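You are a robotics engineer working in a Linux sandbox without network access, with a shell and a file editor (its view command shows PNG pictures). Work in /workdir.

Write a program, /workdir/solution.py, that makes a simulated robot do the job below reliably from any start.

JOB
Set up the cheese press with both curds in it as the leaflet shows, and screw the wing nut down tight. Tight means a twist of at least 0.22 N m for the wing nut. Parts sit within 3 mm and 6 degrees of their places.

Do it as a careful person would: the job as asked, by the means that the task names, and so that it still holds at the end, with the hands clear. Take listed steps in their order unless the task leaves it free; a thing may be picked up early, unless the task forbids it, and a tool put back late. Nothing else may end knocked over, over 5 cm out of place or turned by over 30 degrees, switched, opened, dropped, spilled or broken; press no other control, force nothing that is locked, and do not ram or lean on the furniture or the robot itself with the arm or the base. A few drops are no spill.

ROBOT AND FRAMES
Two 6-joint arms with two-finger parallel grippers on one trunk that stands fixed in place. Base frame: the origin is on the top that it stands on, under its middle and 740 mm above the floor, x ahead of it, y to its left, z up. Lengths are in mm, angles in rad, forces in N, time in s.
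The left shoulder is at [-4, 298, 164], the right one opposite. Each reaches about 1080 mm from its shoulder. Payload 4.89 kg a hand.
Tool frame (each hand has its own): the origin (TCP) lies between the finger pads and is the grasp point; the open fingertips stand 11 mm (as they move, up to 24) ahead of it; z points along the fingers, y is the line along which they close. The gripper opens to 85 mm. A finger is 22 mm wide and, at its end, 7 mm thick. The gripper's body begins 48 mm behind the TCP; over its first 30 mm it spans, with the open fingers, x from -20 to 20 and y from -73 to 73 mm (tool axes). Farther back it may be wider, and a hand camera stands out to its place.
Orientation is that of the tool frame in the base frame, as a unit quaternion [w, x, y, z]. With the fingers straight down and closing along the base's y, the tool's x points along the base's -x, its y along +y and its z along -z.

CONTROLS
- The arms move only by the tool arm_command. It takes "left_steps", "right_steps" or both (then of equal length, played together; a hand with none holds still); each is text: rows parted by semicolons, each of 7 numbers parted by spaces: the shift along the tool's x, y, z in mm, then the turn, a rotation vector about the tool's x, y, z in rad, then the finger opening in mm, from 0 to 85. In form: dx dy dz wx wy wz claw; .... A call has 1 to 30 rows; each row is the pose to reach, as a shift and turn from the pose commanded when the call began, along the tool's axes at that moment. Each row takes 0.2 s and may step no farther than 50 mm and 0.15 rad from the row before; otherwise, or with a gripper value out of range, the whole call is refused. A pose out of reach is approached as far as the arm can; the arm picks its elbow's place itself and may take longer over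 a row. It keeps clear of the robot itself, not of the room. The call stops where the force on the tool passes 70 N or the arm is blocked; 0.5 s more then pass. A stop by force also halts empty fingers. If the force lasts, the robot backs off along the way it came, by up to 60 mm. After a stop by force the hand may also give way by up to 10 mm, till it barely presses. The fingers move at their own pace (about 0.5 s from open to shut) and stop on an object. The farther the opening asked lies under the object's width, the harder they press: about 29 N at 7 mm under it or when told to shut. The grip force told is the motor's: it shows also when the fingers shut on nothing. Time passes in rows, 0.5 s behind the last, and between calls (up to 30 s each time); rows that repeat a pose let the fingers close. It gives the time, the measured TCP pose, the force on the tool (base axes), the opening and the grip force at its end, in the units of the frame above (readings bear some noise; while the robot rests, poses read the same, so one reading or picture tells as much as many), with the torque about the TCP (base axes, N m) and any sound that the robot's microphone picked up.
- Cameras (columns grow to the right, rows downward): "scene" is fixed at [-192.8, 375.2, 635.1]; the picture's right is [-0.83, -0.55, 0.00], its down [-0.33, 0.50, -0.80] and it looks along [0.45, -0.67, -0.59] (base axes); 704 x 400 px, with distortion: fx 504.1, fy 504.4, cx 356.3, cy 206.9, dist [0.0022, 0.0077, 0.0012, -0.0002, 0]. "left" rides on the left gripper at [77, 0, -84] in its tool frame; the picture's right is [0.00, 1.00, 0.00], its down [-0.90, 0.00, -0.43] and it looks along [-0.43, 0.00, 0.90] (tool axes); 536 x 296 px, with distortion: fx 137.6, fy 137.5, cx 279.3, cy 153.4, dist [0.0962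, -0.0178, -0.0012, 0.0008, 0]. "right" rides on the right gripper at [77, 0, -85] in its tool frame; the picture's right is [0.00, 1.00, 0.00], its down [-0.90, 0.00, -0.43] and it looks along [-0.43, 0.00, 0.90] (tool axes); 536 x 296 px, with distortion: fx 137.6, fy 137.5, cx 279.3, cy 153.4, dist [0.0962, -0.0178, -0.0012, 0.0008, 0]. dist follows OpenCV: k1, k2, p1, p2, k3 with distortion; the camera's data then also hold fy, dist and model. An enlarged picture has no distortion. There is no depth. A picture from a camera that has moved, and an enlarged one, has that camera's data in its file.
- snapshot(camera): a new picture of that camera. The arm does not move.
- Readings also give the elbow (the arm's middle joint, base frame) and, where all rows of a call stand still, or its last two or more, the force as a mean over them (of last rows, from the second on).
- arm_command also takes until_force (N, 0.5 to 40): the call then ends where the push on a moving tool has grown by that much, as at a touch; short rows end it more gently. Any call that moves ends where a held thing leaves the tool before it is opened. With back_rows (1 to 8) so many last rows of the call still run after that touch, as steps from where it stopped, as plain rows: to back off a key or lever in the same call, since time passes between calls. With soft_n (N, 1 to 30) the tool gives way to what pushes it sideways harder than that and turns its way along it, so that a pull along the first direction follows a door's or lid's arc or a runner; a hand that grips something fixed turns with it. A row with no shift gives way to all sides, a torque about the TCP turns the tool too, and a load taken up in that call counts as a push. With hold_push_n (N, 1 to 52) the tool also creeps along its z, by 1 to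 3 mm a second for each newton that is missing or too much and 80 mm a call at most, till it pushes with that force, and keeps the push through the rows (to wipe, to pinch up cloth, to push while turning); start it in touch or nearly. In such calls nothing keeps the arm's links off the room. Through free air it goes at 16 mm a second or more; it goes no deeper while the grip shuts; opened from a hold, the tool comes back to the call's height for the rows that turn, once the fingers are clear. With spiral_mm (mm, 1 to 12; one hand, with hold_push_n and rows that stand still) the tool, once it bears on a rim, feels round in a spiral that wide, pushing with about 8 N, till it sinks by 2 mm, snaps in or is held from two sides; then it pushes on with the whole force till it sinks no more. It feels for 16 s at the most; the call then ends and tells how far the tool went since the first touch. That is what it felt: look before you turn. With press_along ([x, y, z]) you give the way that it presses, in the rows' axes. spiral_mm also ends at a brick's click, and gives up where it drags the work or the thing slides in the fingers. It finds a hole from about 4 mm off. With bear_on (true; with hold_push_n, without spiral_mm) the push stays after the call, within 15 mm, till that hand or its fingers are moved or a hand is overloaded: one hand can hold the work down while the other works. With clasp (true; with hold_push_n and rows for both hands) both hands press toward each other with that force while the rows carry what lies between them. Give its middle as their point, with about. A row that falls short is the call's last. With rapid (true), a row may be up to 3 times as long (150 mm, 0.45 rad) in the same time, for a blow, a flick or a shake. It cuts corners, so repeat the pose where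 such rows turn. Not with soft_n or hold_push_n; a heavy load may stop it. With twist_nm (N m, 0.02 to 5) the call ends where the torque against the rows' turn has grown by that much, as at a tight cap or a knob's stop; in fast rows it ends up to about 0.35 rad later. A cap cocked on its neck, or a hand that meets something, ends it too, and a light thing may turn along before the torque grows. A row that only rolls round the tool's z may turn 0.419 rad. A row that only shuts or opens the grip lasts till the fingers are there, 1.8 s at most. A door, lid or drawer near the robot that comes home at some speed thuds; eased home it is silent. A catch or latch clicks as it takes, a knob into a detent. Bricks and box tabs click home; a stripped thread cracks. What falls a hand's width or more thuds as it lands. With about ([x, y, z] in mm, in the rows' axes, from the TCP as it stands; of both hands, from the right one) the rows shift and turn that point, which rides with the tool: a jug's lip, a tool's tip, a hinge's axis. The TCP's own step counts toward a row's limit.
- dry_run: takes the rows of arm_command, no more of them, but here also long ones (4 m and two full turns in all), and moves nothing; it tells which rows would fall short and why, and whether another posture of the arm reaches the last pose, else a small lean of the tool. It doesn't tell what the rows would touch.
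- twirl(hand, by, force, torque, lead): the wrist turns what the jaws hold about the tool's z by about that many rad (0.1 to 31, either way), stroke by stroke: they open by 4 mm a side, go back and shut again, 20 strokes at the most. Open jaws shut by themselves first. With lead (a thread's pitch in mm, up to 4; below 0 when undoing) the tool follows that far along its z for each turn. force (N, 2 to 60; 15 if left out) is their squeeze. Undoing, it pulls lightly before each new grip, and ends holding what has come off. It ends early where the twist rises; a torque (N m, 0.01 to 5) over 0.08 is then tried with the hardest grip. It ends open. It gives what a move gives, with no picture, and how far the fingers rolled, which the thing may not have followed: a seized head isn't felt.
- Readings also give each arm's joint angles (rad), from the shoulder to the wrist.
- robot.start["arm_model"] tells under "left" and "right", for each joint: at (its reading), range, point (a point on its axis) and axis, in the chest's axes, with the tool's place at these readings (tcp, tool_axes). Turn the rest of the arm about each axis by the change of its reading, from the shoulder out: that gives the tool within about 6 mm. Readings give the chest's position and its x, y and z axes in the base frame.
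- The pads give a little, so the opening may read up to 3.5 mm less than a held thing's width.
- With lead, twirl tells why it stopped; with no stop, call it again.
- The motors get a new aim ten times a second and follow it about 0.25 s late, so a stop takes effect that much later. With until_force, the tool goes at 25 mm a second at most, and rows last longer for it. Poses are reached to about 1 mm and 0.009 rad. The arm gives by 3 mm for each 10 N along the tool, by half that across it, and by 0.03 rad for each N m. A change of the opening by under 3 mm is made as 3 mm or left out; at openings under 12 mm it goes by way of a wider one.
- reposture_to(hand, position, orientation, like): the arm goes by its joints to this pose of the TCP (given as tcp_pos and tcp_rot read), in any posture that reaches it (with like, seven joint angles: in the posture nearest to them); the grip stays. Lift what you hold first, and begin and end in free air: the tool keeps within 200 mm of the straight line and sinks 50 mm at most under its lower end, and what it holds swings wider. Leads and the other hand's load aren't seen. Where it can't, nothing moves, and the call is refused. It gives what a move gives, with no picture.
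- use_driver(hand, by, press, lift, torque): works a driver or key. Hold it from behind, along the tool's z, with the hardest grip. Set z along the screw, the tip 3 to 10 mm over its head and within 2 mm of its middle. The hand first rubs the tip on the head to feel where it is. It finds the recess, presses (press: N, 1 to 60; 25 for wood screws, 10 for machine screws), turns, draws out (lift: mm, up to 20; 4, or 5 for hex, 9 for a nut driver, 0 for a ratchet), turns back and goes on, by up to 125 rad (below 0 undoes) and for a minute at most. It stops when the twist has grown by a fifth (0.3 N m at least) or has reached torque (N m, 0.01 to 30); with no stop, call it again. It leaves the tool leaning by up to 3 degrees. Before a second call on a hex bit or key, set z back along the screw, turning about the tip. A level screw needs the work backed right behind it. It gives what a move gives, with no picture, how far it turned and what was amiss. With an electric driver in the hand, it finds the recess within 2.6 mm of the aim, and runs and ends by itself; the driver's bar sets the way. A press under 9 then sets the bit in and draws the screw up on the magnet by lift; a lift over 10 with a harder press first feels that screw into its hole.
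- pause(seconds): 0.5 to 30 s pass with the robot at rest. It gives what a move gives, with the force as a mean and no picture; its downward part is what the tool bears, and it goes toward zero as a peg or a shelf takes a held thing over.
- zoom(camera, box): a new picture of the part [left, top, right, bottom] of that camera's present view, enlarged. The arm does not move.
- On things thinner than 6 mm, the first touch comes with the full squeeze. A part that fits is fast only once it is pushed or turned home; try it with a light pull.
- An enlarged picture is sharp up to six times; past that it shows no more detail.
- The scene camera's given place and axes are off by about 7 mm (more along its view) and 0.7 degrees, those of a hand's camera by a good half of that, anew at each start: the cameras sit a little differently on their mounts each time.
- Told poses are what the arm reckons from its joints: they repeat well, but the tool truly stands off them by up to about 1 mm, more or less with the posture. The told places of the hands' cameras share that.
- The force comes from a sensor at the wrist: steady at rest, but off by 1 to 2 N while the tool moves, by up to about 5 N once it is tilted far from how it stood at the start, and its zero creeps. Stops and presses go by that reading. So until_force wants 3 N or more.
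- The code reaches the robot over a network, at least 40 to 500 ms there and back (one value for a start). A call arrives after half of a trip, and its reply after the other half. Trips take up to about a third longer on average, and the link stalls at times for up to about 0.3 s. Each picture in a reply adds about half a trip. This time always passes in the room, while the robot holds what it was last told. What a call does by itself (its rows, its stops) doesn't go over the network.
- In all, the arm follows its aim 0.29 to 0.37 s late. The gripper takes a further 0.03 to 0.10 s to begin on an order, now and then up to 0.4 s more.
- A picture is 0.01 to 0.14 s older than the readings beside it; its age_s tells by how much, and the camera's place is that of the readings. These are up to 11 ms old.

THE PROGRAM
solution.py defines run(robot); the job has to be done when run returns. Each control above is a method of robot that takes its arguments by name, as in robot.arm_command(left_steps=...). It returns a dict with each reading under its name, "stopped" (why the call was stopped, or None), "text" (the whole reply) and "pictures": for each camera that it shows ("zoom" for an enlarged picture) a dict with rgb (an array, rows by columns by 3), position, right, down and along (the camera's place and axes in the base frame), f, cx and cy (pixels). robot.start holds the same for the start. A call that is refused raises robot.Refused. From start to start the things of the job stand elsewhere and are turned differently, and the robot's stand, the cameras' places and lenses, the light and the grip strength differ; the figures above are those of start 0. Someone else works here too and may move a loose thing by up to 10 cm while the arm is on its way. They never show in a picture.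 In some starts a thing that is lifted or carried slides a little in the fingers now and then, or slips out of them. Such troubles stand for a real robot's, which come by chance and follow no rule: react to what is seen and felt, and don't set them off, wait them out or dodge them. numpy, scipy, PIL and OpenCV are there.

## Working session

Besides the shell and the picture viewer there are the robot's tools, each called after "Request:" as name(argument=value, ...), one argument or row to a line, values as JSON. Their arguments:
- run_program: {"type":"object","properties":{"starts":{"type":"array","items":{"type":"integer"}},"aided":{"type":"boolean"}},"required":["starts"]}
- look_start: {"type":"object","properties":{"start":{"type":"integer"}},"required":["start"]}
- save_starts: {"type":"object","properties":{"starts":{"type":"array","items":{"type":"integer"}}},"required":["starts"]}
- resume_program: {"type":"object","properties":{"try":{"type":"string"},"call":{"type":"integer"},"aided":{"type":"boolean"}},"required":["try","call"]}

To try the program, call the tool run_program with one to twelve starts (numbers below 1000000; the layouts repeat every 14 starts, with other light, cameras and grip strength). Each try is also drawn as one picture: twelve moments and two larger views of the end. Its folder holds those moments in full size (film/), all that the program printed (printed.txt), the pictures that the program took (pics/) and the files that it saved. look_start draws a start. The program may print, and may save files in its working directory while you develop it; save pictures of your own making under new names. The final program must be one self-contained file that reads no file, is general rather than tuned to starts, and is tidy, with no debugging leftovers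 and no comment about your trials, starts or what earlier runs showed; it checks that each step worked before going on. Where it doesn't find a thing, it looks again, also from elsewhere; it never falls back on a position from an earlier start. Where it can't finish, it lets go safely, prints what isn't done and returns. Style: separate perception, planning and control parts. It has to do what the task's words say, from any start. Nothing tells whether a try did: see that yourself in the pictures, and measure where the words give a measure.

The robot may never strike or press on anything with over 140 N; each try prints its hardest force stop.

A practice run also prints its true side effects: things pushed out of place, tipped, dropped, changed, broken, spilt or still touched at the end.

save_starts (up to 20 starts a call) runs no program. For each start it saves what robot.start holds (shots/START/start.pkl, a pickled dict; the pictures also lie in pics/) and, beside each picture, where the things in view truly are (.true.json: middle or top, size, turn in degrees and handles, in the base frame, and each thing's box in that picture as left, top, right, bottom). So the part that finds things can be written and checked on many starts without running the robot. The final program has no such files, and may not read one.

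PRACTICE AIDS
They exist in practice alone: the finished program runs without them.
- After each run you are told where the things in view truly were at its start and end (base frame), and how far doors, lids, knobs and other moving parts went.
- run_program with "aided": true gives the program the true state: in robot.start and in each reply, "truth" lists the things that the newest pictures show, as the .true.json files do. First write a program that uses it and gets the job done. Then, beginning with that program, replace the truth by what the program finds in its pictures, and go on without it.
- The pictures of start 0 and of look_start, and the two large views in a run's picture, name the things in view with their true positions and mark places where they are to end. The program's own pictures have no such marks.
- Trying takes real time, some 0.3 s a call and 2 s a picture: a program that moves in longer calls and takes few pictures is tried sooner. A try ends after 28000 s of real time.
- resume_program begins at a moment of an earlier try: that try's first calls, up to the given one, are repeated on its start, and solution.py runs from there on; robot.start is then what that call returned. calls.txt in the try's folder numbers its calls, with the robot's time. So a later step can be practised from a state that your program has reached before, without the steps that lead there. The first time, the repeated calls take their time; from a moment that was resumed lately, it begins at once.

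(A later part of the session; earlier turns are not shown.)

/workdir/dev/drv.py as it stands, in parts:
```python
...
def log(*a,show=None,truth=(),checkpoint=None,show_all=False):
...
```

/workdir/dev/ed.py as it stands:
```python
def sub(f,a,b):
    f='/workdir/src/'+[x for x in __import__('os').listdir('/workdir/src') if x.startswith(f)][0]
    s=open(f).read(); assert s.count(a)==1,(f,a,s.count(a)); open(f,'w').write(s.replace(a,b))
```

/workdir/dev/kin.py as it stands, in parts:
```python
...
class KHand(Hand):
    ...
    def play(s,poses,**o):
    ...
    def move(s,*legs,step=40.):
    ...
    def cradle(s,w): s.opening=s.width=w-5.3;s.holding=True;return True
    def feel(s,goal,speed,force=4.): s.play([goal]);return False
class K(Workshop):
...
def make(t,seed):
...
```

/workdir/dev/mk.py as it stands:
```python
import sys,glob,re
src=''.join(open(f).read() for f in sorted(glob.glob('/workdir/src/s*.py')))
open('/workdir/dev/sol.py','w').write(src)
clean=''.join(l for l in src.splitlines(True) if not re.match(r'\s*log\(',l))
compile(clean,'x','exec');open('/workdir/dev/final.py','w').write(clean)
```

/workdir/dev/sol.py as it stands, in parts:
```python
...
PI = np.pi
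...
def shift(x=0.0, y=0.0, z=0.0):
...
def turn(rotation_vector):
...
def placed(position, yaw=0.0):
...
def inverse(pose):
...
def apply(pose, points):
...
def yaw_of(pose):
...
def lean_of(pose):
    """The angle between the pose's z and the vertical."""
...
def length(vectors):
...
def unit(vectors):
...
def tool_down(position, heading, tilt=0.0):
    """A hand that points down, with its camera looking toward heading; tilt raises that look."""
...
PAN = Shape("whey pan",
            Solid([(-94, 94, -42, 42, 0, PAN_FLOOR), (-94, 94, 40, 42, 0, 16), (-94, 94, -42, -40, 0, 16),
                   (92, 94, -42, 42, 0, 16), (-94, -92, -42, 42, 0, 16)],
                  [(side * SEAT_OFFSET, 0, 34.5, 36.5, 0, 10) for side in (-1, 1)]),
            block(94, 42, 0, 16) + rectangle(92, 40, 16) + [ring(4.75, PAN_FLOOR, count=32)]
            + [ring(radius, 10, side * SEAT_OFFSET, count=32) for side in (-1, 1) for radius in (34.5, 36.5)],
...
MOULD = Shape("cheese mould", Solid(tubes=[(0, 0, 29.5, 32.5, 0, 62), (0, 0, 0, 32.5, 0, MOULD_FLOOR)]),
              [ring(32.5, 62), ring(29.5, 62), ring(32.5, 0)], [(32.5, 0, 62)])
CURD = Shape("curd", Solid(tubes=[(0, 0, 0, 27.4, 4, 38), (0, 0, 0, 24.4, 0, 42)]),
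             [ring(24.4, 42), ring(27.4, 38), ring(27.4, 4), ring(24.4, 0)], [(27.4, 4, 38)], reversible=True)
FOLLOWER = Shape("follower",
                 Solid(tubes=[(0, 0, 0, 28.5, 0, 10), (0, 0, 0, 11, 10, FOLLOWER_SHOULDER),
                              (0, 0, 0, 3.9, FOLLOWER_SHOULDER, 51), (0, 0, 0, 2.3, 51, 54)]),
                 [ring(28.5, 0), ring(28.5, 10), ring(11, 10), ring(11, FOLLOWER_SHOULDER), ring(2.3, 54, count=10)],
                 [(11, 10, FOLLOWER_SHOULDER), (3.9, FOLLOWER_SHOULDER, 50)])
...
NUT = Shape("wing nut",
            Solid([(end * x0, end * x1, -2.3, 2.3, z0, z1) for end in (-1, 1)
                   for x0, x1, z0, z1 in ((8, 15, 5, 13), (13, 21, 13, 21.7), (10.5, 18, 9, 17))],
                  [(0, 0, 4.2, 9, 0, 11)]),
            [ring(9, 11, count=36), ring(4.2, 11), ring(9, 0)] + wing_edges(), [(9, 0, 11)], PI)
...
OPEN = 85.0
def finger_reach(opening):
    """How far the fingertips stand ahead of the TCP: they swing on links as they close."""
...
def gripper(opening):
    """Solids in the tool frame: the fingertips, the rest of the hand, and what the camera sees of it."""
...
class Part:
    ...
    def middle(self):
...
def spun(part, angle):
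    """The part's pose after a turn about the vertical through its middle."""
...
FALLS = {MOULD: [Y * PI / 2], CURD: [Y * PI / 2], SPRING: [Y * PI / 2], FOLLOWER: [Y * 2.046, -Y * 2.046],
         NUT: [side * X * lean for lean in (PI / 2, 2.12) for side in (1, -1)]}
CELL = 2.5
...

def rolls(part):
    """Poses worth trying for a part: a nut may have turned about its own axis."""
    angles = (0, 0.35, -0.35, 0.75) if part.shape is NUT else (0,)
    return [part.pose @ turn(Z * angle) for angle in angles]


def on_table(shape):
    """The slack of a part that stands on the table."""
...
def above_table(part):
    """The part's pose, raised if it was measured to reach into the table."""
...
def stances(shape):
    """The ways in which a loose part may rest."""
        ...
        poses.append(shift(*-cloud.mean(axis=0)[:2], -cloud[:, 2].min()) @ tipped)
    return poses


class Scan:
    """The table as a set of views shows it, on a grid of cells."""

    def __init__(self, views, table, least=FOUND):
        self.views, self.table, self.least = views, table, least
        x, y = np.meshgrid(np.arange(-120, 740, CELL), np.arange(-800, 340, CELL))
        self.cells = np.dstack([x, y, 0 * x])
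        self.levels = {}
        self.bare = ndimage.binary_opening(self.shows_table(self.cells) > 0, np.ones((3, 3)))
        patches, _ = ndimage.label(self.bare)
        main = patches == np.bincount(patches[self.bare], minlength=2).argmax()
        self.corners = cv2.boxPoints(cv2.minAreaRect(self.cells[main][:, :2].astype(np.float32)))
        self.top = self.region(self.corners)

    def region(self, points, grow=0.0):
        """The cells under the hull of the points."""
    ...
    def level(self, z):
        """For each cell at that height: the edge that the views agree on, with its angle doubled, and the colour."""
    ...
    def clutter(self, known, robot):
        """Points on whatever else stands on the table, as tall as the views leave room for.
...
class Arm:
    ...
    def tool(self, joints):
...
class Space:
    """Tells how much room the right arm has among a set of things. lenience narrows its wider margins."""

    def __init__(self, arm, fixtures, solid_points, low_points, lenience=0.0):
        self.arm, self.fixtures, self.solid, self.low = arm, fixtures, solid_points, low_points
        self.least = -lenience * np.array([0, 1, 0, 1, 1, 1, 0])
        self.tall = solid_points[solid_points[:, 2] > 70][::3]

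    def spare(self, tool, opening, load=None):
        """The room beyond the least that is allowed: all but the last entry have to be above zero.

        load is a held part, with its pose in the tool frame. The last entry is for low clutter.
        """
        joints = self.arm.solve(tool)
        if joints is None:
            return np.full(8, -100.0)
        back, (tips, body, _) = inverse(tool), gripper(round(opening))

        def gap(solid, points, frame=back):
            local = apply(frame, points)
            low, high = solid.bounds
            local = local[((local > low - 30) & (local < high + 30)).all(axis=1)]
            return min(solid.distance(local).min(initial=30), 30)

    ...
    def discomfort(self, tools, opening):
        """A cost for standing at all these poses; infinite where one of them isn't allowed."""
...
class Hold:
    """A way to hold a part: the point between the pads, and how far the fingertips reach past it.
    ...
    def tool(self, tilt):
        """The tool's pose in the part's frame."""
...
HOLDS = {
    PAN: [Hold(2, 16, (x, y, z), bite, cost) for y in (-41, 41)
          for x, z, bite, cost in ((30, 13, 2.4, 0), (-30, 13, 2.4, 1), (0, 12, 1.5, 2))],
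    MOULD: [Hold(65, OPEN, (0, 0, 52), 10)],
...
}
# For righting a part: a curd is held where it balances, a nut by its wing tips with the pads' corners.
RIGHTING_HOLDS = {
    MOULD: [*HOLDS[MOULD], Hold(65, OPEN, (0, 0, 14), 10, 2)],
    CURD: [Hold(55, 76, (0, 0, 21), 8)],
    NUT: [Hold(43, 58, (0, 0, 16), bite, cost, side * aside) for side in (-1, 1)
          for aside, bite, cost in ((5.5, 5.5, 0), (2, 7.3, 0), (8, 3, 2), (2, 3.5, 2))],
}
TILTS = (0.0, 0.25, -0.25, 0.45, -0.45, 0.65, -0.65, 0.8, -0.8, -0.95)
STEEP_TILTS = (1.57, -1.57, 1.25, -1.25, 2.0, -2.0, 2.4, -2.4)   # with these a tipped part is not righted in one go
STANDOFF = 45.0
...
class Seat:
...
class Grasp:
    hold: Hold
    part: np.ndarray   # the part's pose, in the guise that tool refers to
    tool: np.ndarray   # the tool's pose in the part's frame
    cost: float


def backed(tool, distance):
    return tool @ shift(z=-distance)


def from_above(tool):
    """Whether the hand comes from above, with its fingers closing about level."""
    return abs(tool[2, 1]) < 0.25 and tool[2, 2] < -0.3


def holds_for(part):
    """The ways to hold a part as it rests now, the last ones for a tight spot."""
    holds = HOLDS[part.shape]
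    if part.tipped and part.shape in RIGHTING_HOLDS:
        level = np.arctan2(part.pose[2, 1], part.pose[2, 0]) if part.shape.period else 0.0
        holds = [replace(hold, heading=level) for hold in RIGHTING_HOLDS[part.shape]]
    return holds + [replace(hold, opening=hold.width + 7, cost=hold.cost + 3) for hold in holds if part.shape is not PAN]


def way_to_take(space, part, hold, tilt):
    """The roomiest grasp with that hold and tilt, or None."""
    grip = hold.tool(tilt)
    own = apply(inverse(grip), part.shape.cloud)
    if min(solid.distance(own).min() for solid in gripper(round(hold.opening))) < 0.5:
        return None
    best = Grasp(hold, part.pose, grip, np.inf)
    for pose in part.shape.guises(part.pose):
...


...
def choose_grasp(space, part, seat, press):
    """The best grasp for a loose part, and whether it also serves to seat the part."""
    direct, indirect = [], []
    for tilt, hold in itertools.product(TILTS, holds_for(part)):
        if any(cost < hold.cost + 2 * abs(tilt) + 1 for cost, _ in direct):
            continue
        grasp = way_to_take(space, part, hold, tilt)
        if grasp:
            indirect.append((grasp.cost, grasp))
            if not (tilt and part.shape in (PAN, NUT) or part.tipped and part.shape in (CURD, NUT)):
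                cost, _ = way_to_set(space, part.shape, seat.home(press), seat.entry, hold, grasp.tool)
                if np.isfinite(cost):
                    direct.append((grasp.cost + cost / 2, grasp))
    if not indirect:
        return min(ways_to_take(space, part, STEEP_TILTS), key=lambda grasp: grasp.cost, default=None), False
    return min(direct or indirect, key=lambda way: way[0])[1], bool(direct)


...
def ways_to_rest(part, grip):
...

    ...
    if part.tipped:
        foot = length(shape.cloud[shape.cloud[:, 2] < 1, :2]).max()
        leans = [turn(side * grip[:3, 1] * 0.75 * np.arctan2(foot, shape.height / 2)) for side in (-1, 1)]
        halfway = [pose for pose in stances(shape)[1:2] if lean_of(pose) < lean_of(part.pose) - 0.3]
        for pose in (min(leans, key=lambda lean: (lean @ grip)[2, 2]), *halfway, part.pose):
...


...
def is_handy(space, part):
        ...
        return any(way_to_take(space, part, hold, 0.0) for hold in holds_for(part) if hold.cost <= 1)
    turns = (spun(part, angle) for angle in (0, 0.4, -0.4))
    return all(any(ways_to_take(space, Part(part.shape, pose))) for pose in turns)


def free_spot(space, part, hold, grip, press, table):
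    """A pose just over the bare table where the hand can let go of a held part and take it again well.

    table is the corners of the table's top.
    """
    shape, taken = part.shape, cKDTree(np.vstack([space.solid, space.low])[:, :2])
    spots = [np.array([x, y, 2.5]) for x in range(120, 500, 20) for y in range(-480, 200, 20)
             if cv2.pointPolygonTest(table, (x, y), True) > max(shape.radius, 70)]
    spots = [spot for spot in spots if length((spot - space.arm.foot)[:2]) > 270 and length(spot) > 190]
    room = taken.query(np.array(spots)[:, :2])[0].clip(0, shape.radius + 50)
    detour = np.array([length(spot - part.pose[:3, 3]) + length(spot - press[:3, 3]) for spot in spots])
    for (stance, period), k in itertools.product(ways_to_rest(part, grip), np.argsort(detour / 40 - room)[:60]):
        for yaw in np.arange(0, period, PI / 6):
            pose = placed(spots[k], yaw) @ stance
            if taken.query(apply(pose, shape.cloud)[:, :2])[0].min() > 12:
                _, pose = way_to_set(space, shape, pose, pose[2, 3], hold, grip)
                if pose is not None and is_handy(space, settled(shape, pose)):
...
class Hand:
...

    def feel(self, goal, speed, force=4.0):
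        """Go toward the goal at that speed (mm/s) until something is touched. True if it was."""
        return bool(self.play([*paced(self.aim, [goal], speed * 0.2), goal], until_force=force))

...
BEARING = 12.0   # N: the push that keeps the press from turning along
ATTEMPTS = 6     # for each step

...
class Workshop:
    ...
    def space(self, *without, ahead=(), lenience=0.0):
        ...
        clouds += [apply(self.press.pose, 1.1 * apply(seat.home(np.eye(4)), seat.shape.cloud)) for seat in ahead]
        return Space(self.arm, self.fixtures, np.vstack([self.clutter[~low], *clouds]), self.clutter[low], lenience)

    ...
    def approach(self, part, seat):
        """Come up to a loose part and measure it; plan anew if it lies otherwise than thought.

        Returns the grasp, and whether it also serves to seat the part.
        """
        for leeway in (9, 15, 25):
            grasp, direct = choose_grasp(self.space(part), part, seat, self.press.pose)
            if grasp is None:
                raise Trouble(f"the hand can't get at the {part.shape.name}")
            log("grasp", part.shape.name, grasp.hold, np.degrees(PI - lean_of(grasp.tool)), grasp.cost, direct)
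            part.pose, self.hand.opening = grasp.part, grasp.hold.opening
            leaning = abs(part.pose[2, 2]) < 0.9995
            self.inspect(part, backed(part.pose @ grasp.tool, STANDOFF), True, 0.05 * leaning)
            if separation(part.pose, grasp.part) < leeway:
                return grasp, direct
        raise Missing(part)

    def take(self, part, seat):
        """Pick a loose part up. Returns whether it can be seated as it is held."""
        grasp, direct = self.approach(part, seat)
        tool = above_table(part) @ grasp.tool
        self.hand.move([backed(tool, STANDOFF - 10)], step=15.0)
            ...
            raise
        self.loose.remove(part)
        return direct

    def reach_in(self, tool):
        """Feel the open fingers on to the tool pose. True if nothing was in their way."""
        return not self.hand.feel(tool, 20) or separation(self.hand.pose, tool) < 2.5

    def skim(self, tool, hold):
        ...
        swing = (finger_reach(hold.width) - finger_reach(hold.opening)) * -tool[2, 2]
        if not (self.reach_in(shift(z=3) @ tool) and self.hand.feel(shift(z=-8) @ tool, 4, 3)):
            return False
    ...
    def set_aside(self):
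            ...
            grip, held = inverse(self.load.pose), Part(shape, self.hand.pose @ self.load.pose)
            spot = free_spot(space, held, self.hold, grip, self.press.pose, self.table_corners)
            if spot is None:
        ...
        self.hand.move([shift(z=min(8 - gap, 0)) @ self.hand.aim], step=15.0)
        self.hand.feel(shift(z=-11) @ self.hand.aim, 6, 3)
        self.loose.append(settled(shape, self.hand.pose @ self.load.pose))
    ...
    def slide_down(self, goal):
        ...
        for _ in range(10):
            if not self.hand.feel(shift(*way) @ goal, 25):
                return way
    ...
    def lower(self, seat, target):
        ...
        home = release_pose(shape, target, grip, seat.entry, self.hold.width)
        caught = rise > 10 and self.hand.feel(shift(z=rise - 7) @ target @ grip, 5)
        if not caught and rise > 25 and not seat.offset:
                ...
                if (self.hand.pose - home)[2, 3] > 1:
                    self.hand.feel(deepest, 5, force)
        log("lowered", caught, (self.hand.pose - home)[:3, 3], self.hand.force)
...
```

```bash
cd /workdir/dev; cat > e40.py <<'E'
from ed import sub
# --- perception
sub('s1b','''         NUT: [side * X * lean for lean in (PI / 2, 2.12) for side in (1, -1)]}''','''         NUT: [side * X * lean for lean in (2.12, PI / 2) for side in (1, -1)]}''')
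sub('s1b','''def rolls(part):
    """Poses worth trying for a part: a nut may have turned about its own axis."""
    angles = (0, 0.35, -0.35, 0.75) if part.shape is NUT else (0,)
    return [part.pose @ turn(Z * angle) for angle in angles]


''','')
sub('s1b','''    return poses


class Scan:''','''    return poses


def kindred_stances(part):
    """The ways to rest at the part's place that are tipped to the same side as it is."""
    frame = placed([*part.cloud.mean(axis=0)[:2], 0], yaw_of(part.pose))
    return [frame @ stance for stance in stances(part.shape) if stance[2, :2] @ part.pose[2, :2] > 0.5]


def likely_poses(part):
    """Poses worth trying for a part: a nut may have turned about its own axis, or lie on its hub or its wings."""
    if part.shape is not NUT:
        return [part.pose]
    rolled = [part.pose @ turn(Z * angle) for angle in (0, 0.35, -0.35, 0.75)]
    return rolled + [pose @ turn(Z * angle) for pose in kindred_stances(part) for angle in (0, 0.33, -0.33)]


class Scan:''')
sub('s4','rolls(part)','likely_poses(part)')
# --- space
sub('s2b','''    """Tells how much room the right arm has among a set of things. lenience narrows its wider margins."""

    def __init__(self, arm, fixtures, solid_points, low_points, lenience=0.0):
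        self.arm, self.fixtures, self.solid, self.low = arm, fixtures, solid_points, low_points
        self.least = -lenience * np.array([0, 1, 0, 1, 1, 1, 0])
        self.tall = solid_points[solid_points[:, 2] > 70][::3]
''','''    """Tells how much room the right arm has among a set of things.

    table is the corners of the table's top. lenience narrows the wider margins.
    """

    def __init__(self, arm, fixtures, table, solid_points, low_points, lenience=0.0):
        self.arm, self.fixtures, self.table, self.solid, self.low = arm, fixtures, table, solid_points, low_points
        self.least = -lenience * np.array([0, 1, 0, 1, 1, 1, 0])
        self.tall = solid_points[solid_points[:, 2] > 70][::3]

    def floor_plan(self, level=-np.inf):
        """A function that tells how far points lie, seen from above, from all that is higher than level."""
        things = np.vstack([self.solid, self.low])
        tree = cKDTree(things[things[:, 2] > level, :2])
        return lambda points: tree.query(points[..., :2])[0]

    def inland(self, point):
        """How far a point lies within the part of the table where the hand works well."""
        x, y = point[:2]
        return min(cv2.pointPolygonTest(self.table, (x, y), True) - 70, np.hypot(x, y) - 190,
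                   length([x, y] - self.arm.foot[:2]) - 270)
''')
sub('s2b','''# For righting a part: a curd is held where it balances, a nut by its wing tips with the pads' corners.
RIGHTING_HOLDS = {
    MOULD: [*HOLDS[MOULD], Hold(65, OPEN, (0, 0, 14), 10, 2)],
    CURD: [Hold(55, 76, (0, 0, 21), 8)],
    NUT: [Hold(43, 58, (0, 0, 16), bite, cost, side * aside) for side in (-1, 1)
          for aside, bite, cost in ((5.5, 5.5, 0), (2, 7.3, 0), (8, 3, 2), (2, 3.5, 2))],
}
''','''# For righting a part. A nut is held by its wing tips, by a slanting hand with the pads' corners.
RIGHTING_HOLDS = {
    MOULD: [*HOLDS[MOULD], Hold(65, OPEN, (0, 0, 14), 10, 2)],
    NUT: [Hold(43, 58, (0, 0, 14.5), bite, cost, aside) for aside, bite, cost in ((0, 4, 0), (7.5, 3.5, 1), (-7.5, 3.5, 1))],
}
SAFE_LEAN = {MOULD: 0.65, CURD: 0.6, FOLLOWER: 0.7, NUT: 0.62}   # from here a part falls back on its foot
''')
sub('s2b','''STEEP_TILTS = (1.57, -1.57, 1.25, -1.25, 2.0, -2.0, 2.4, -2.4)''','''STEEP_TILTS = (1.25, -1.25, 1.57, -1.57, 2.0, -2.0, 2.4, -2.4)''')
sub('s2b','''    tool: np.ndarray   # the tool's pose in the part's frame
    cost: float

''','''    tool: np.ndarray   # the tool's pose in the part's frame
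    cost: float
    direct: bool = False   # whether the part can be seated as it is then held

    @property
    def opening(self):
        return self.hold.opening

    @property
    def tools(self):
        return [self.part @ self.tool]


@dataclass
class Push:
    """A stroke of the fingertips, for a part that can't be gripped as it lies."""
    opening: float
    part: np.ndarray      # the part's pose before
    outcome: np.ndarray   # and after
    tools: list
    cost: float

''')
sub('s2b','''def way_to_take(space, part, hold, tilt):
    """The roomiest grasp with that hold and tilt, or None."""
    grip = hold.tool(tilt)
    own = apply(inverse(grip), part.shape.cloud)
    if min(solid.distance(own).min() for solid in gripper(round(hold.opening))) < 0.5:
        return None
''','''def touches(tool, opening, points):
    local = apply(inverse(tool), points)
    return min(solid.distance(local).min() for solid in gripper(round(opening))) < 0.5


def cheapest(plans):
    return min((plan for plan in plans if plan and np.isfinite(plan.cost)), key=lambda plan: plan.cost, default=None)


def way_to_take(space, part, hold, tilt):
    """The roomiest grasp with that hold and tilt, or None."""
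    grip = hold.tool(tilt)
    if touches(grip, hold.opening, part.shape.cloud):
        return None
''')
sub('s2b','''    """The best grasp for a loose part, and whether it also serves to seat the part."""
    direct, indirect = [], []
    for tilt, hold in itertools.product(TILTS, holds_for(part)):
        if any(cost < hold.cost + 2 * abs(tilt) + 1 for cost, _ in direct):
            continue
        grasp = way_to_take(space, part, hold, tilt)
        if grasp:
            indirect.append((grasp.cost, grasp))
            if not (tilt and part.shape in (PAN, NUT) or part.tipped and part.shape in (CURD, NUT)):
                cost, _ = way_to_set(space, part.shape, seat.home(press), seat.entry, hold, grasp.tool)
                if np.isfinite(cost):
                    direct.append((grasp.cost + cost / 2, grasp))
    if not indirect:
        return min(ways_to_take(space, part, STEEP_TILTS), key=lambda grasp: grasp.cost, default=None), False
    return min(direct or indirect, key=lambda way: way[0])[1], bool(direct)
''','''    """The best grasp for a loose part, if possible one that also serves to seat it; None if there is none."""
    direct, indirect = [], []
    for tilt, hold in itertools.product(TILTS, holds_for(part)):
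        if any(grasp.cost < hold.cost + 2 * abs(tilt) + 1 for grasp in direct):
            continue
        grasp = way_to_take(space, part, hold, tilt)
        indirect.append(grasp)
        if grasp and not (tilt and part.shape in (PAN, NUT) or part.tipped and part.shape in (CURD, NUT)):
            cost, _ = way_to_set(space, part.shape, seat.home(press), seat.entry, hold, grasp.tool)
            direct.append(replace(grasp, cost=grasp.cost + cost / 2, direct=True))
    return (cheapest(direct) or cheapest(indirect) or cheapest(ways_to_take(space, part, STEEP_TILTS[:4]))
            or cheapest(ways_to_take(space, part, STEEP_TILTS[4:])))


def way_to_push(space, part, bearing, path, outcome, opening=8.0, edge=11.0, quarters=(0, 1, 2, 3)):
    """The roomiest stroke in which an edge of the fingertips follows a path, or None.

    The path's points are distances from the part's middle toward bearing, and heights. The edge lies
    that far ahead of the fingers' middle. quarters are the turns of the hand that will do.
    """
    frame, pushes = placed([*part.middle[:2], part.underside], bearing), []
    for heading, tilt in itertools.product(np.array(quarters) * PI / 2, TILTS[:7]):
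        hand = tool_down([0, 0, 0], heading, tilt) @ shift(edge * np.cos(heading), 0, -finger_reach(opening))
        tools = [frame @ shift(ahead, 0, height) @ hand for ahead, height in path]
        if not touches(tools[0], opening, part.cloud):
            cost = space.discomfort([*tools, backed(tools[0], STANDOFF), backed(tools[-1], STANDOFF)], opening)
            pushes.append(Push(opening, part.pose, outcome, tools, cost + 2 * abs(tilt)))
    return cheapest(pushes)


def way_to_flatten(space, nut):
    """A nut that lies on its hub rolls out of a grip: press both its wings down on the table."""
    bearing = np.arctan2(nut.pose[1, 2], nut.pose[0, 2])
    return way_to_push(space, nut, bearing, [(3.5, 24), (12.2, 2.5)], kindred_stances(nut)[0], 28, -11, (0, 2))


def way_to_topple(space, curd):
    """A curd that lies on its side turns in a gentle grip: tip it over its far edge."""
    room, pushes = space.floor_plan(curd.underside + 3), []
    arc = [(17 - 38 * np.cos(a) + 44 * np.sin(a), 38 * np.sin(a) + 44 * np.cos(a)) for a in np.linspace(0, PI / 3, 5)]
    for way in (curd.pose[:3, 2], -curd.pose[:3, 2]):
        outcome = shift(*curd.middle[:2] + 43 * unit(way[:2]), curd.underside)
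        if room(outcome[:3, 3]) > CURD.radius + 6 and space.inland(outcome[:3, 3]) > -50:
            pushes.append(way_to_push(space, curd, np.arctan2(way[1], way[0]), [(-31, 44), *arc], outcome))
    return cheapest(pushes)


def way_to_rake(space, part):
    """A straight stroke that brings a part out of a tight spot, or None."""
    room, cloud, options = space.floor_plan(part.underside + 3), part.cloud[::5], []

    def openness(point):
        return min(room(point) - 110, space.inland(point), 0)

    for bearing in np.arange(0, 2 * PI, PI / 16):
        way = turn(Z * bearing)[:3, 0]
        for distance in itertools.takewhile(lambda d: room(cloud + d * way).min() > 3.6, range(30, 160, 20)):
            gain = openness(part.middle + distance * way) - openness(part.middle) - distance / 8
            options.append((gain, bearing, distance, way))
    for gain, bearing, distance, way in sorted(options, key=lambda option: -option[0]):
        back = ((cloud - part.middle) @ way).min()
        path = [(back + ahead, 8) for ahead in (-11, distance / 3, 2 * distance / 3, distance, distance - 5)]
        push = gain > 5 and way_to_push(space, part, bearing, path, shift(*distance * way) @ part.pose)
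        if push:
            return push
    return None


def choose_plan(space, part, seat, press):
    """The next thing to do to a loose part: a Grasp, a Push, or None if the hand can't get at it."""
    if part.shape is NUT and part.tipped and lean_of(part.pose) < 1.85:
        return way_to_flatten(space, part) or way_to_rake(space, part)
    if part.shape is CURD and part.tipped:
        return way_to_topple(space, part) or way_to_rake(space, part) or choose_grasp(space, part, seat, press)
    return choose_grasp(space, part, seat, press) or way_to_rake(space, part)
''')
sub('s2b','''        foot = length(shape.cloud[shape.cloud[:, 2] < 1, :2]).max()
        leans = [turn(side * grip[:3, 1] * 0.75 * np.arctan2(foot, shape.height / 2)) for side in (-1, 1)]
''','''        leans = [turn(side * grip[:3, 1] * SAFE_LEAN.get(shape, 0.38)) for side in (-1, 1)]
''')
sub('s2b','''    turns = (spun(part, angle) for angle in (0, 0.4, -0.4))
    return all(any(ways_to_take(space, Part(part.shape, pose))) for pose in turns)


def free_spot(space, part, hold, grip, press, table):
    """A pose just over the bare table where the hand can let go of a held part and take it again well.

    table is the corners of the table's top.
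    """
    shape, taken = part.shape, cKDTree(np.vstack([space.solid, space.low])[:, :2])
    spots = [np.array([x, y, 2.5]) for x in range(120, 500, 20) for y in range(-480, 200, 20)
             if cv2.pointPolygonTest(table, (x, y), True) > max(shape.radius, 70)]
    spots = [spot for spot in spots if length((spot - space.arm.foot)[:2]) > 270 and length(spot) > 190]
    room = taken.query(np.array(spots)[:, :2])[0].clip(0, shape.radius + 50)
    detour = np.array([length(spot - part.pose[:3, 3]) + length(spot - press[:3, 3]) for spot in spots])
    for (stance, period), k in itertools.product(ways_to_rest(part, grip), np.argsort(detour / 40 - room)[:60]):
        for yaw in np.arange(0, period, PI / 6):
            pose = placed(spots[k], yaw) @ stance
            if taken.query(apply(pose, shape.cloud)[:, :2])[0].min() > 12:
''','''    tilts = STEEP_TILTS[:4] if part.shape is NUT else TILTS
    return all(any(ways_to_take(space, Part(part.shape, spun(part, angle)), tilts)) for angle in (0, 0.4, -0.4))


def free_spot(space, part, hold, grip, press):
    """A pose just over the bare table where the hand can let go of a held part and take it again well."""
    shape, room = part.shape, space.floor_plan()
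    spots = np.array([(x, y, 2.5) for x in range(120, 500, 20) for y in range(-480, 200, 20)])
    spots = spots[[space.inland(spot) > 0 for spot in spots]]
    detour = length(spots - part.pose[:3, 3]) + length(spots - press[:3, 3])
    best = spots[np.argsort(detour / 40 - room(spots).clip(0, shape.radius + 50))[:60]]
    for (stance, period), spot in itertools.product(ways_to_rest(part, grip), best):
        for yaw in np.arange(0, period, PI / 6):
            pose = placed(spot, yaw) @ stance
            if room(apply(pose, shape.cloud)).min() > 12:
''')
# --- job
sub('s4','''        return Space(self.arm, self.fixtures, np.vstack([self.clutter[~low], *clouds]), self.clutter[low], lenience)''',
'''        solid = np.vstack([self.clutter[~low], *clouds])
        return Space(self.arm, self.fixtures, self.table_corners, solid, self.clutter[low], lenience)''')
sub('s4','''        """Come up to a loose part and measure it; plan anew if it lies otherwise than thought.

        Returns the grasp, and whether it also serves to seat the part.
        """
        for leeway in (9, 15, 25):
            grasp, direct = choose_grasp(self.space(part), part, seat, self.press.pose)
            if grasp is None:
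                raise Trouble(f"the hand can't get at the {part.shape.name}")
            log("grasp", part.shape.name, grasp.hold, np.degrees(PI - lean_of(grasp.tool)), grasp.cost, direct)
            part.pose, self.hand.opening = grasp.part, grasp.hold.opening
            leaning = abs(part.pose[2, 2]) < 0.9995
            self.inspect(part, backed(part.pose @ grasp.tool, STANDOFF), True, 0.05 * leaning)
            if separation(part.pose, grasp.part) < leeway:
                return grasp, direct
        raise Missing(part)

    def take(self, part, seat):
        """Pick a loose part up. Returns whether it can be seated as it is held."""
        grasp, direct = self.approach(part, seat)
''','''        """Come up to a loose part and measure it, and push it if need be till it can be gripped. Returns the grasp."""
        for leeway in (9, 15, 15, 20, 25, 25):
            part.pose = above_table(part)
            plan = choose_plan(self.space(part), part, seat, self.press.pose)
            if plan is None:
                raise Trouble(f"the hand can't get at the {part.shape.name}")
            log(*(("grasp", part.shape.name, plan.hold, np.degrees(PI - lean_of(plan.tool)), plan.cost, plan.direct) if isinstance(plan, Grasp) else ("aside", "PUSH", part.shape.name, plan.opening, len(plan.tools), np.degrees(PI - lean_of(plan.tools[0])), part.middle, Part(part.shape, plan.outcome).middle)))
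            part.pose, self.hand.opening = plan.part, plan.opening
            leaning = abs(part.pose[2, 2]) < 0.9995
            self.inspect(part, backed(plan.tools[0], STANDOFF), True, 0.05 * leaning)
            if separation(part.pose, plan.part) < leeway:
                if isinstance(plan, Grasp):
                    return plan
                self.push(part, plan)
        raise Missing(part)

    def push(self, part, plan):
        """Make a planned stroke at the place where the part was last measured."""
        change = shift(*(part.middle - Part(part.shape, plan.part).middle)[:2])
        first, *rest = (change @ tool for tool in plan.tools)
        self.hand.move([backed(first, STANDOFF - 10)], step=15.0)
        if self.reach_in(first):
            self.hand.feel(rest, 12, 3)
            part.pose = change @ plan.outcome
        log("pushed", (self.hand.pose - rest[-1])[:3, 3], self.hand.force)
        self.hand.move([backed(self.hand.aim, STANDOFF)], step=10.0)

    def take(self, part, seat):
        """Pick a loose part up. Returns whether it can be seated as it is held."""
        grasp = self.approach(part, seat)
''')
sub('s4','''        self.loose.remove(part)
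        return direct''','''        self.loose.remove(part)
        return grasp.direct''')
sub('s4','free_spot(space, held, self.hold, grip, self.press.pose, self.table_corners)','free_spot(space, held, self.hold, grip, self.press.pose)')
sub('s4','ATTEMPTS = 6 ','ATTEMPTS = 8 ')
sub('s3','''    def feel(self, goal, speed, force=4.0):
        """Go toward the goal at that speed (mm/s) until something is touched. True if it was."""
        return bool(self.play([*paced(self.aim, [goal], speed * 0.2), goal], until_force=force))''',
'''    def feel(self, leg, speed, force=4.0):
        """Go along the leg at that speed (mm/s) until something is touched. True if it was."""
        return bool(self.play([*paced(self.aim, leg, speed * 0.2), leg[-1]], until_force=force))''')
sub('s4','self.hand.feel(tool, 20)','self.hand.feel([tool], 20)')
sub('s4','self.hand.feel(shift(z=-8) @ tool, 4, 3)','self.hand.feel([shift(z=-8) @ tool], 4, 3)')
sub('s4','self.hand.feel(shift(z=-11) @ self.hand.aim, 6, 3)','self.hand.feel([shift(z=-11) @ self.hand.aim], 6, 3)')
sub('s4','self.hand.feel(shift(*way) @ goal, 25)','self.hand.feel([shift(*way) @ goal], 25)')
sub('s4','self.hand.feel(shift(z=rise - 7) @ target @ grip, 5)','self.hand.feel([shift(z=rise - 7) @ target @ grip], 5)')
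sub('s4','self.hand.feel(deepest, 5, force)','self.hand.feel([deepest], 5, force)')
E
python3 e40.py; grep -n "feel(" ../src/*.py; sed -i 's/def feel(s,goal,speed,force=4.): s.play(\[goal\])/def feel(s,leg,speed,force=4.): s.play(leg)/' kin.py; python3 mk.py; export OMP_NUM_THREADS=1;  (python3 u12.py 5 14 nutR > /tmp/a.txt &  python3 u12.py 6 14 curd > /tmp/b.txt; wait); cut -c1-250 /tmp/a.txt /tmp/b.txt
```

```text
../src/s3_control.py:112:    def feel(self, leg, speed, force=4.0):
../src/s4_job.py:285:            self.hand.feel(rest, 12, 3)
../src/s4_job.py:308:        return not self.hand.feel([tool], 20) or separation(self.hand.pose, tool) < 2.5
../src/s4_job.py:313:        if not (self.reach_in(shift(z=3) @ tool) and self.hand.feel([shift(z=-8) @ tool], 4, 3)):
../src/s4_job.py:357:        self.hand.feel([shift(z=-11) @ self.hand.aim], 6, 3)
../src/s4_job.py:443:            if not self.hand.feel([shift(*way) @ goal], 25):
../src/s4_job.py:457:        caught = rise > 10 and self.hand.feel([shift(z=rise - 7) @ target @ grip], 5)
../src/s4_job.py:465:                    self.hand.feel([deepest], 5, force)
nutR 38 [ 227. -377.] gap 81 foot 172 ok 6s | aside PUSH wing nut 8.00 5 37.24  ; aside PUSH wing nut 28 2 0.00  ; b3.5 c1 a7.5) 71.62 5.36 False ; skim ; aside  35.52
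nutR 31 [ 466. -230.] gap 29 foot 448 FAIL the hand can't take the wing nut the right way 16s | aside PUSH wing nut 28 2 25.78  ; b3.5 c1 a-7.5) 137.51 7.65 False ; skim ; aside  121.47 ; b3.5 c1 a7.5) 89.95 5.41 False ; skim ; aside  121.47 ; b3.5 c
nutR 34 [ 224. -448.] gap 144 foot 166 ok 11s | aside PUSH wing nut 8.00 5 37.24  ; aside PUSH wing nut 28 2 0.00  ; b3.5 c1 a7.5) 89.95 5.44 False ; skim ; aside  121.47 ; b3.5 c1 a7.5) 71.62 5.41 False ; skim ; aside  35.52
nutR 30 [ 236. -294.] gap 56 foot 216 ok 7s | aside PUSH wing nut 28 2 14.32  ; b3.5 c1 a-7.5) 137.51 7.13 False ; skim ; aside  121.47 ; b3.5 c1 a7.5) 71.62 5.23 False ; skim ; aside  35.52
nutR 34 [ 287. -234.] gap 27 foot 293 ok 6s | aside PUSH wing nut 8.00 5 25.78  ; aside PUSH wing nut 28 2 0.00  ; b3.5 c1 a7.5) 71.62 5.22 False ; skim ; aside  35.52
nutR 35 [ 257. -506.] gap 49 foot 215 FAIL the hand can't take the wing nut the right way 13s | aside PUSH wing nut 28 2 25.78  ; b3.5 c1 a7.5) 137.51 7.39 False ; skim ; aside  121.47 ; b3.5 c1 a7.5) 89.95 5.42 False ; skim ; aside  121.47 ; b3.5 c1
nutR 33 [ 212. -432.] gap 172 foot 152 ok 7s | aside PUSH wing nut 28 2 37.24  ; aside PUSH wing nut 8.00 5 37.24  ; b3.5 c1 a7.5) 137.51 6.81 False ; skim ; aside  121.47 ; b3.5 c1 a7.5) 71.62 5.22 False ; skim ; aside  35.52
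nutR 30 [ 273. -263.] gap 17 foot 265 ok 17s | aside PUSH wing nut 8.00 5 37.24  ; aside PUSH wing nut 8.00 5 25.78  ; aside PUSH wing nut 28 2 0.00  ; b3.5 c1 a7.5) 89.95 5.54 False ; skim ; aside  121.47 ; b3.5 c1 a7.5) 71.62 5.31 False ; skim ; as
nutR 32 [ 261. -510.] gap 77 foot 220 FAIL the hand can't take the wing nut the right way 14s | aside PUSH wing nut 28 2 25.78  ; b3.5 c1 a7.5) 137.51 7.58 False ; skim ; aside  121.47 ; b3.5 c1 a7.5) 89.95 5.39 False ; skim ; aside  121.47 ; b3.5 c1
nutR 40 [ 320. -379.] gap 37 foot 263 ok 7s | aside PUSH wing nut 28 2 14.32  ; b3.5 c1 a7.5) 137.51 6.79 False ; skim ; aside  121.47 ; b3.5 c1 a7.5) 71.62 5.41 False ; skim ; aside  35.52
nutR 36 [ 317. -288.] gap 17 foot 289 ok 11s | aside PUSH wing nut 8.00 5 0.00  ; aside PUSH wing nut 28 2 0.00  ; b3.5 c1 a7.5) 89.95 5.41 False ; skim ; aside  121.47 ; b3.5 c1 a7.5) 71.62 5.25 False ; skim ; aside  35.52
nutR 32 [ 189. -467.] gap 145 foot 137 FAIL the hand can't take the wing nut the right way 16s | aside PUSH wing nut 8.00 5 37.24  ; aside PUSH wing nut 28 2 37.24  ; aside PUSH wing nut 8.00 5 25.78  ; b3.5 c1 a7.5) 137.51 7.13 False ; skim ; aside 
nutR 40 [ 299. -327.] gap 23 foot 256 FAIL the hand can't take the wing nut the right way 15s | aside PUSH wing nut 28 2 14.32  ; aside PUSH wing nut 8.00 5 0.00  ; b3.5 c1 a7.5) 137.51 6.80 False ; skim ; aside  121.47 ; b3.5 c1 a7.5) 89.95 5.43 Fal
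nutR 31 [ 450. -174.] gap 29 foot 461 ok 9s | aside PUSH wing nut 28 2 14.32  ; b3.5 c1 a7.5) 137.51 8.23 False ; skim ; aside  121.47 ; b3.5 c1 a7.5) 71.62 5.33 False ; skim ; aside  35.52
curd 34 [241. -19.] gap 46 foot 440 ok 10s | aside PUSH curd 8.00 6 0.00 
curd 38 [566. -11.] gap 40 foot 651 ok 6s | aside PUSH curd 8.00 6 37.24  ; b5 c0.0 a0.0 37.24 3.31 True
curd 36 [219.  87.] gap 96 foot 531 ok 4s | aside PUSH curd 8.00 6 0.00 
curd 32 [ 556. -155.] gap 53 foot 562 ok 4s | aside PUSH curd 8.00 6 14.32 
curd 41 [518.  44.] gap 20 foot 652 ok 4s | aside PUSH curd 8.00 6 14.32  ; b5 c0.0 a0.0 14.32 1.64 True
curd 29 [ 299. -171.] gap 16 foot 345 ok 3s | aside PUSH curd 8.00 6 14.32 
curd 9 [468.  89.] gap 39 foot 652 ok 3s | aside PUSH curd 8.00 6 0.00 
curd 11 [496.  99.] gap 51 foot 678 ok 4s | aside PUSH curd 8.00 6 14.32  ; b5 c0.0 a0.0 25.78 1.92 True
curd 40 [300.  15.] gap 10 foot 497 ok 23s | aside spring False True ; aside  0.00 ; aside PUSH curd 8.00 6 0.00 
curd 28 [557.  49.] gap 51 foot 683 FAIL the hand can't get at the curd 2s | aside PUSH curd 8.00 5 14.32 
curd 38 [558.  -8.] gap 42 foot 646 ok 6s | aside PUSH curd 8.00 6 25.78  ; b5 c0.0 a0.0 25.78 3.06 True
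curd 33 [360.  72.] gap 9 foot 576 ok 3s | aside PUSH curd 8.00 6 0.00 
curd 33 [ 305. -117.] gap 15 foot 390 ok 3s | aside PUSH curd 8.00 6 0.00 
curd 30 [517.  40.] gap 15 foot 648 ok 3s | aside PUSH curd 8.00 6 0.00  ; b5 c0.0 a0.0 14.32 1.31 True
```

```bash
cd /workdir/dev; cat > u14.py <<'E'
from kin import *
w=make('30',0);w.loose=[];w.clutter=w.clutter[w.clutter[:,0]>560];w.props=[];sp=w.space()
A=stances(NUT)[1]
for rho in np.radians([60,65,68,71.6,75,78,81,84,87,90,95]):
  out=[]
  for s in(1,-1):
    pick=0;tip=0
    for yaw in np.arange(0,2*PI,PI/12):
        p=Part(NUT,placed([260,-60,0],yaw)@A)
        gs=[g for g in ways_to_take(sp,p,[s*rho])]
        pick+=bool(gs)
        if gs: G=gs[0]
    if pick:
        held=Part(NUT,G.part);st=list(ways_to_rest(held,G.tool))[1][0]
        for yaw in np.arange(0,2*PI,PI/12):
            pose=placed([260,-60,2.5],yaw)@st
            tip+=way_to_set(sp,NUT,pose,pose[2,3],G.hold,G.tool)[1] is not None
    out.append((pick,tip,G.hold.aside if pick else None, sp.spare(G.part@G.tool,43).round(1)[:4].tolist() if pick else None))
  print(round(np.degrees(rho)),out)
E
python3 u14.py
```

```text
60 [(4, 23, 7.5, [29.2, 25.5, 0.7, 3.1]), (0, 0, None, None)]
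65 [(5, 22, 7.5, [29.2, 25.5, 1.4, 16.6]), (0, 0, None, None)]
68 [(6, 21, 7.5, [29.2, 25.5, 1.3, 24.2]), (0, 0, None, None)]
72 [(12, 17, 7.5, [29.2, 25.5, 1.2, 14.1]), (0, 0, None, None)]
75 [(13, 12, 7.5, [29.2, 25.5, 1.2, 29.1]), (0, 0, None, None)]
78 [(14, 11, 7.5, [29.2, 25.5, 1.1, 30.5]), (10, 15, -7.5, [29.2, 25.5, 1.1, 30.5])]
81 [(16, 9, 7.5, [29.2, 25.5, 1.1, 43.4]), (11, 14, -7.5, [29.2, 25.5, 1.1, 43.4])]
84 [(20, 0, 7.5, [29.2, 25.5, 1.0, 56.0]), (13, 14, -7.5, [29.2, 25.5, 1.0, 56.0])]
87 [(21, 0, 7.5, [29.2, 25.5, 1.0, 64.6]), (15, 12, -7.5, [29.2, 25.5, 1.0, 64.6])]
90 [(22, 0, 7.5, [29.2, 25.5, 1.0, 69.5]), (17, 10, -7.5, [29.2, 25.5, 1.0, 69.5])]
95 [(23, 0, 7.5, [29.2, 25.5, 1.0, 76.7]), (21, 8, -7.5, [29.2, 25.5, 1.0, 76.7])]
```

```bash
cd /workdir/dev; cat > e41.py <<'E'
from ed import sub
sub('s2b','''STEEP_TILTS = (1.25, -1.25, 1.57, -1.57, 2.0, -2.0, 2.4, -2.4)   # with these a tipped part is not righted in one go''',
'''STEEP_TILTS = (1.25, 1.4, -1.4, -1.57)                 # with these a tipped part can still be stood on its edge
CARRYING_TILTS = (1.57, -1.25, 2.0, -2.0, 2.4, -2.4)   # with these it is not righted in one go''')
sub('s2b','TILTS + STEEP_TILTS))','TILTS + STEEP_TILTS + CARRYING_TILTS))')
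sub('s2b','''cheapest(ways_to_take(space, part, STEEP_TILTS[:4]))''','''cheapest(ways_to_take(space, part, STEEP_TILTS))''')
sub('s2b','''STEEP_TILTS[4:]''','''CARRYING_TILTS''')
sub('s2b','''STEEP_TILTS[:4] if''','''STEEP_TILTS if''')
E
python3 e41.py; python3 mk.py; export OMP_NUM_THREADS=1;  (python3 u12.py 5 20 nutR > /tmp/a.txt &  python3 u12.py 6 10 spring foll mould > /tmp/b.txt; wait); sed 's/ ; skim//g; s/aside PUSH wing nut 28 2/FLAT/g; s/aside PUSH [a-z ]*8.00 5/RAKE/g; s/aside //g' /tmp/a.txt /tmp/b.txt | cut -c1-220
```

```text
Still running in the background as job /tmp/bash_jobs.1000/74c6fdc96819 (pid 11039).
```

```bash
cat /tmp/bash_jobs.1000/74c6fdc96819/stdout /tmp/bash_jobs.1000/74c6fdc96819/stderr
```

```text
nutR 38 [ 227. -377.] gap 81 foot 172 ok 6s | RAKE 37.24  ; FLAT 0.00  ; b3.5 c1 a7.5) 71.62 5.36 False ;  35.52
nutR 31 [ 466. -230.] gap 29 foot 448 ok 9s | FLAT 25.78  ; b3.5 c1 a-7.5) 137.51 7.65 False ;  121.47 ; b3.5 c1 a7.5) 80.21 5.60 False ;  35.52
nutR 34 [ 224. -448.] gap 144 foot 166 ok 4s | RAKE 37.24  ; FLAT 0.00  ; b3.5 c1 a-7.5) 89.95 5.61 False ;  35.52
nutR 30 [ 236. -294.] gap 56 foot 216 ok 8s | FLAT 14.32  ; b3.5 c1 a-7.5) 137.51 7.13 False ;  121.47 ; b3.5 c1 a7.5) 71.62 5.23 False ;  35.52
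nutR 34 [ 287. -234.] gap 27 foot 293 ok 7s | RAKE 25.78  ; FLAT 0.00  ; b3.5 c1 a7.5) 71.62 5.22 False ;  35.52
nutR 35 [ 257. -506.] gap 49 foot 215 ok 6s | FLAT 25.78  ; b3.5 c1 a7.5) 137.51 7.39 False ;  121.47 ; b3.5 c1 a7.5) 80.21 5.31 False ;  35.52
nutR 33 [ 212. -432.] gap 172 foot 152 ok 7s | FLAT 37.24  ; RAKE 37.24  ; b3.5 c1 a7.5) 137.51 6.81 False ;  121.47 ; b3.5 c1 a7.5) 71.62 5.22 False ;  35.52
nutR 30 [ 273. -263.] gap 17 foot 265 ok 18s | RAKE 37.24  ; RAKE 25.78  ; FLAT 0.00  ; b3.5 c1 a7.5) 89.95 5.54 False ;  121.47 ; b3.5 c1 a7.5) 80.21 5.30 False ;  35.52
nutR 32 [ 261. -510.] gap 77 foot 220 ok 8s | FLAT 25.78  ; b3.5 c1 a7.5) 137.51 7.58 False ;  121.47 ; b3.5 c1 a7.5) 71.62 5.23 False ;  35.52
nutR 40 [ 320. -379.] gap 37 foot 263 ok 6s | FLAT 14.32  ; b3.5 c1 a7.5) 137.51 6.79 False ;  121.47 ; b3.5 c1 a7.5) 80.21 5.29 False ;  35.52
nutR 36 [ 317. -288.] gap 17 foot 289 ok 5s | RAKE 0.00  ; FLAT 0.00  ; b3.5 c1 a7.5) 80.21 5.44 False ;  35.52
nutR 32 [ 189. -467.] gap 145 foot 137 ok 11s | RAKE 37.24  ; FLAT 37.24  ; RAKE 25.78  ; b3.5 c1 a7.5) 137.51 7.13 False ;  121.47 ; b3.5 c1 a7.5) 71.62 5.26 False ;  35.52
nutR 40 [ 299. -327.] gap 23 foot 256 ok 7s | FLAT 14.32  ; RAKE 0.00  ; b3.5 c1 a7.5) 137.51 6.80 False ;  121.47 ; b3.5 c1 a7.5) 80.21 5.32 False ;  35.52
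nutR 31 [ 450. -174.] gap 29 foot 461 ok 8s | FLAT 14.32  ; b3.5 c1 a7.5) 137.51 8.23 False ;  121.47 ; b3.5 c1 a7.5) 80.21 5.33 False ;  35.52
nutR 29 [ 234. -384.] gap 115 foot 178 ok 7s | RAKE 37.24  ; FLAT 0.00  ; b3.5 c1 a7.5) 71.62 5.30 False ;  35.52
nutR 35 [ 263. -472.] gap 29 foot 210 ok 5s | FLAT 14.32  ; b3.5 c1 a-7.5) 137.51 7.38 False ;  121.47 ; b3.5 c1 a7.5) 80.21 5.29 False ;  35.52
nutR 34 [ 276. -367.] gap 66 foot 222 ok 6s | RAKE 14.32  ; FLAT 0.00  ; b3.5 c1 a7.5) 71.62 5.21 False ;  35.52
nutR 38 [ 234. -488.] gap 72 foot 187 ok 7s | RAKE 25.78  ; FLAT 25.78  ; b3.5 c1 a-7.5) 137.51 7.29 False ;  121.47 ; b3.5 c1 a7.5) 71.62 5.25 False ;  35.52
nutR 35 [ 215. -533.] gap 95 foot 192 FAIL the hand can't get at the wing nut 1s | RAKE 14.32 
nutR 34 [ 294. -360.] gap 60 foot 242 ok 5s | FLAT 0.00  ; b3.5 c1 a7.5) 114.59 6.17 False ;  121.47 ; b3.5 c1 a7.5) 80.21 5.50 False ;  35.52
spring 34 [ 480. -147.] gap 17 foot 501 FAIL the hand can't get at the spring 2s | 
spring 11 [ 303. -317.] gap 46 foot 264 ok 3s | b0 c5 a0.0 45.84 9.44 True
spring 36 [ 470. -109.] gap 7 foot 515 FAIL the hand can't get at the spring 2s | 
spring 35 [ 454. -283.] gap 16 foot 417 FAIL the hand can't get at the spring 4s | 
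spring 28 [ 298. -197.] gap 21 foot 326 ok 5s | b3 c1 a0.0 54.43 5.65 True
spring 29 [ 232. -316.] gap 34 foot 201 ok 10s | b3 c1 a0.0 71.62 4.51 False ;  21.77
spring 31 [ 460. -135.] gap 46 foot 491 FAIL the hand can't get at the spring 4s | 
spring 28 [ 247. -342.] gap 94 foot 203 ok 4s | b3 c1 a0.0 54.43 4.85 True
spring 38 [ 297. -416.] gap 8 foot 237 ok 5s | b0 c2 a0.0 80.21 6.71 False ;  21.77
spring 36 [468. -89.] gap 8 foot 525 FAIL the hand can't get at the spring 2s | 
foll 32 [ 238. -533.] gap 81 foot 211 ok 6s | b5 c3 a0.0 89.95 8.62 False ;  40.11
foll 32 [ 264. -465.] gap 46 foot 209 FAIL the hand can't get at the follower 2s | RAKE 25.78 
foll 30 [ 321. -359.] gap 10 foot 268 FAIL there is no room to set the follower down 120s | b10 c0.0 a0.0 114.59 5.45 False
foll 40 [ 263. -188.] gap 13 foot 308 FAIL there is no room to set the follower down 135s | spring False True ;  0.00 ; b10 c0.0 a0.0 114.59 4.93 False
foll 9 [ 290. -326.] gap 10 foot 248 ok 4s | b10 c0.0 a0.0 89.95 5.05 False ;  40.11
foll 40 [ 257. -227.] gap 32 foot 276 FAIL there is no room to set the follower down 141s | spring False True ;  0.00 ; RAKE 0.00  ; b5 c3 a0.0 114.59 8.54 False
foll 40 [ 282. -284.] gap 10 foot 260 FAIL the hand can't get at the follower 34s | spring False True ;  0.00
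foll 31 [ 227. -276.] gap 11 foot 221 FAIL the hand can't get at the follower 3s | 
foll 32 [ 232. -571.] gap 51 foot 229 FAIL there is no room to set the follower down 125s | b5 c3 a0.0 114.59 8.66 False
foll 40 [ 244. -218.] gap 33 foot 273 FAIL there is no room to set the follower down 140s | spring False True ;  0.00 ; b10 c0.0 a0.0 114.59 5.13 False
mould 38 [260.  -5.] gap 13 foot 461 ok 3s | b10 c0.0 a0.0 54.43 3.76 True
mould 28 [235. -94.] gap 14 foot 370 ok 11s | b10 c2 a0.0 45.84 4.94 False ;  37.24
mould 35 [ 214. -347.] gap 44 foot 170 ok 9s | b10 c0.0 a0.0 114.59 4.95 False ;  90.00 ; b10 c0.0 a0.0 45.84 3.09 True
mould 35 [  92. -275.] gap 159 foot 148 ok 7s | b10 c2 a0.0 114.59 6.73 False ;  90.00 ; b10 c0.0 a0.0 45.84 3.11 True
mould 33 [191.  22.] gap 83 foot 461 ok 4s | b10 c0.0 a0.0 89.95 4.34 False ;  37.24
mould 41 [ 264. -250.] gap 60 foot 266 ok 4s | b10 c0.0 a0.0 89.95 3.84 False ;  37.24
mould 11 [243. 110.] gap 27 foot 561 ok 9s | b10 c0.0 a0.0 71.62 3.14 False ;  37.24
mould 31 [249.  12.] gap 21 foot 472 ok 5s | b10 c0.0 a0.0 45.84 3.31 True
mould 9 [ 211. -144.] gap 51 foot 315 ok 5s | b10 c0.0 a0.0 80.21 3.27 False ;  37.24
mould 40 [230.  -3.] gap 65 foot 450 ok 27s | spring False True ;  0.00 ; b10 c0.0 a0.0 54.43 3.75 True
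```

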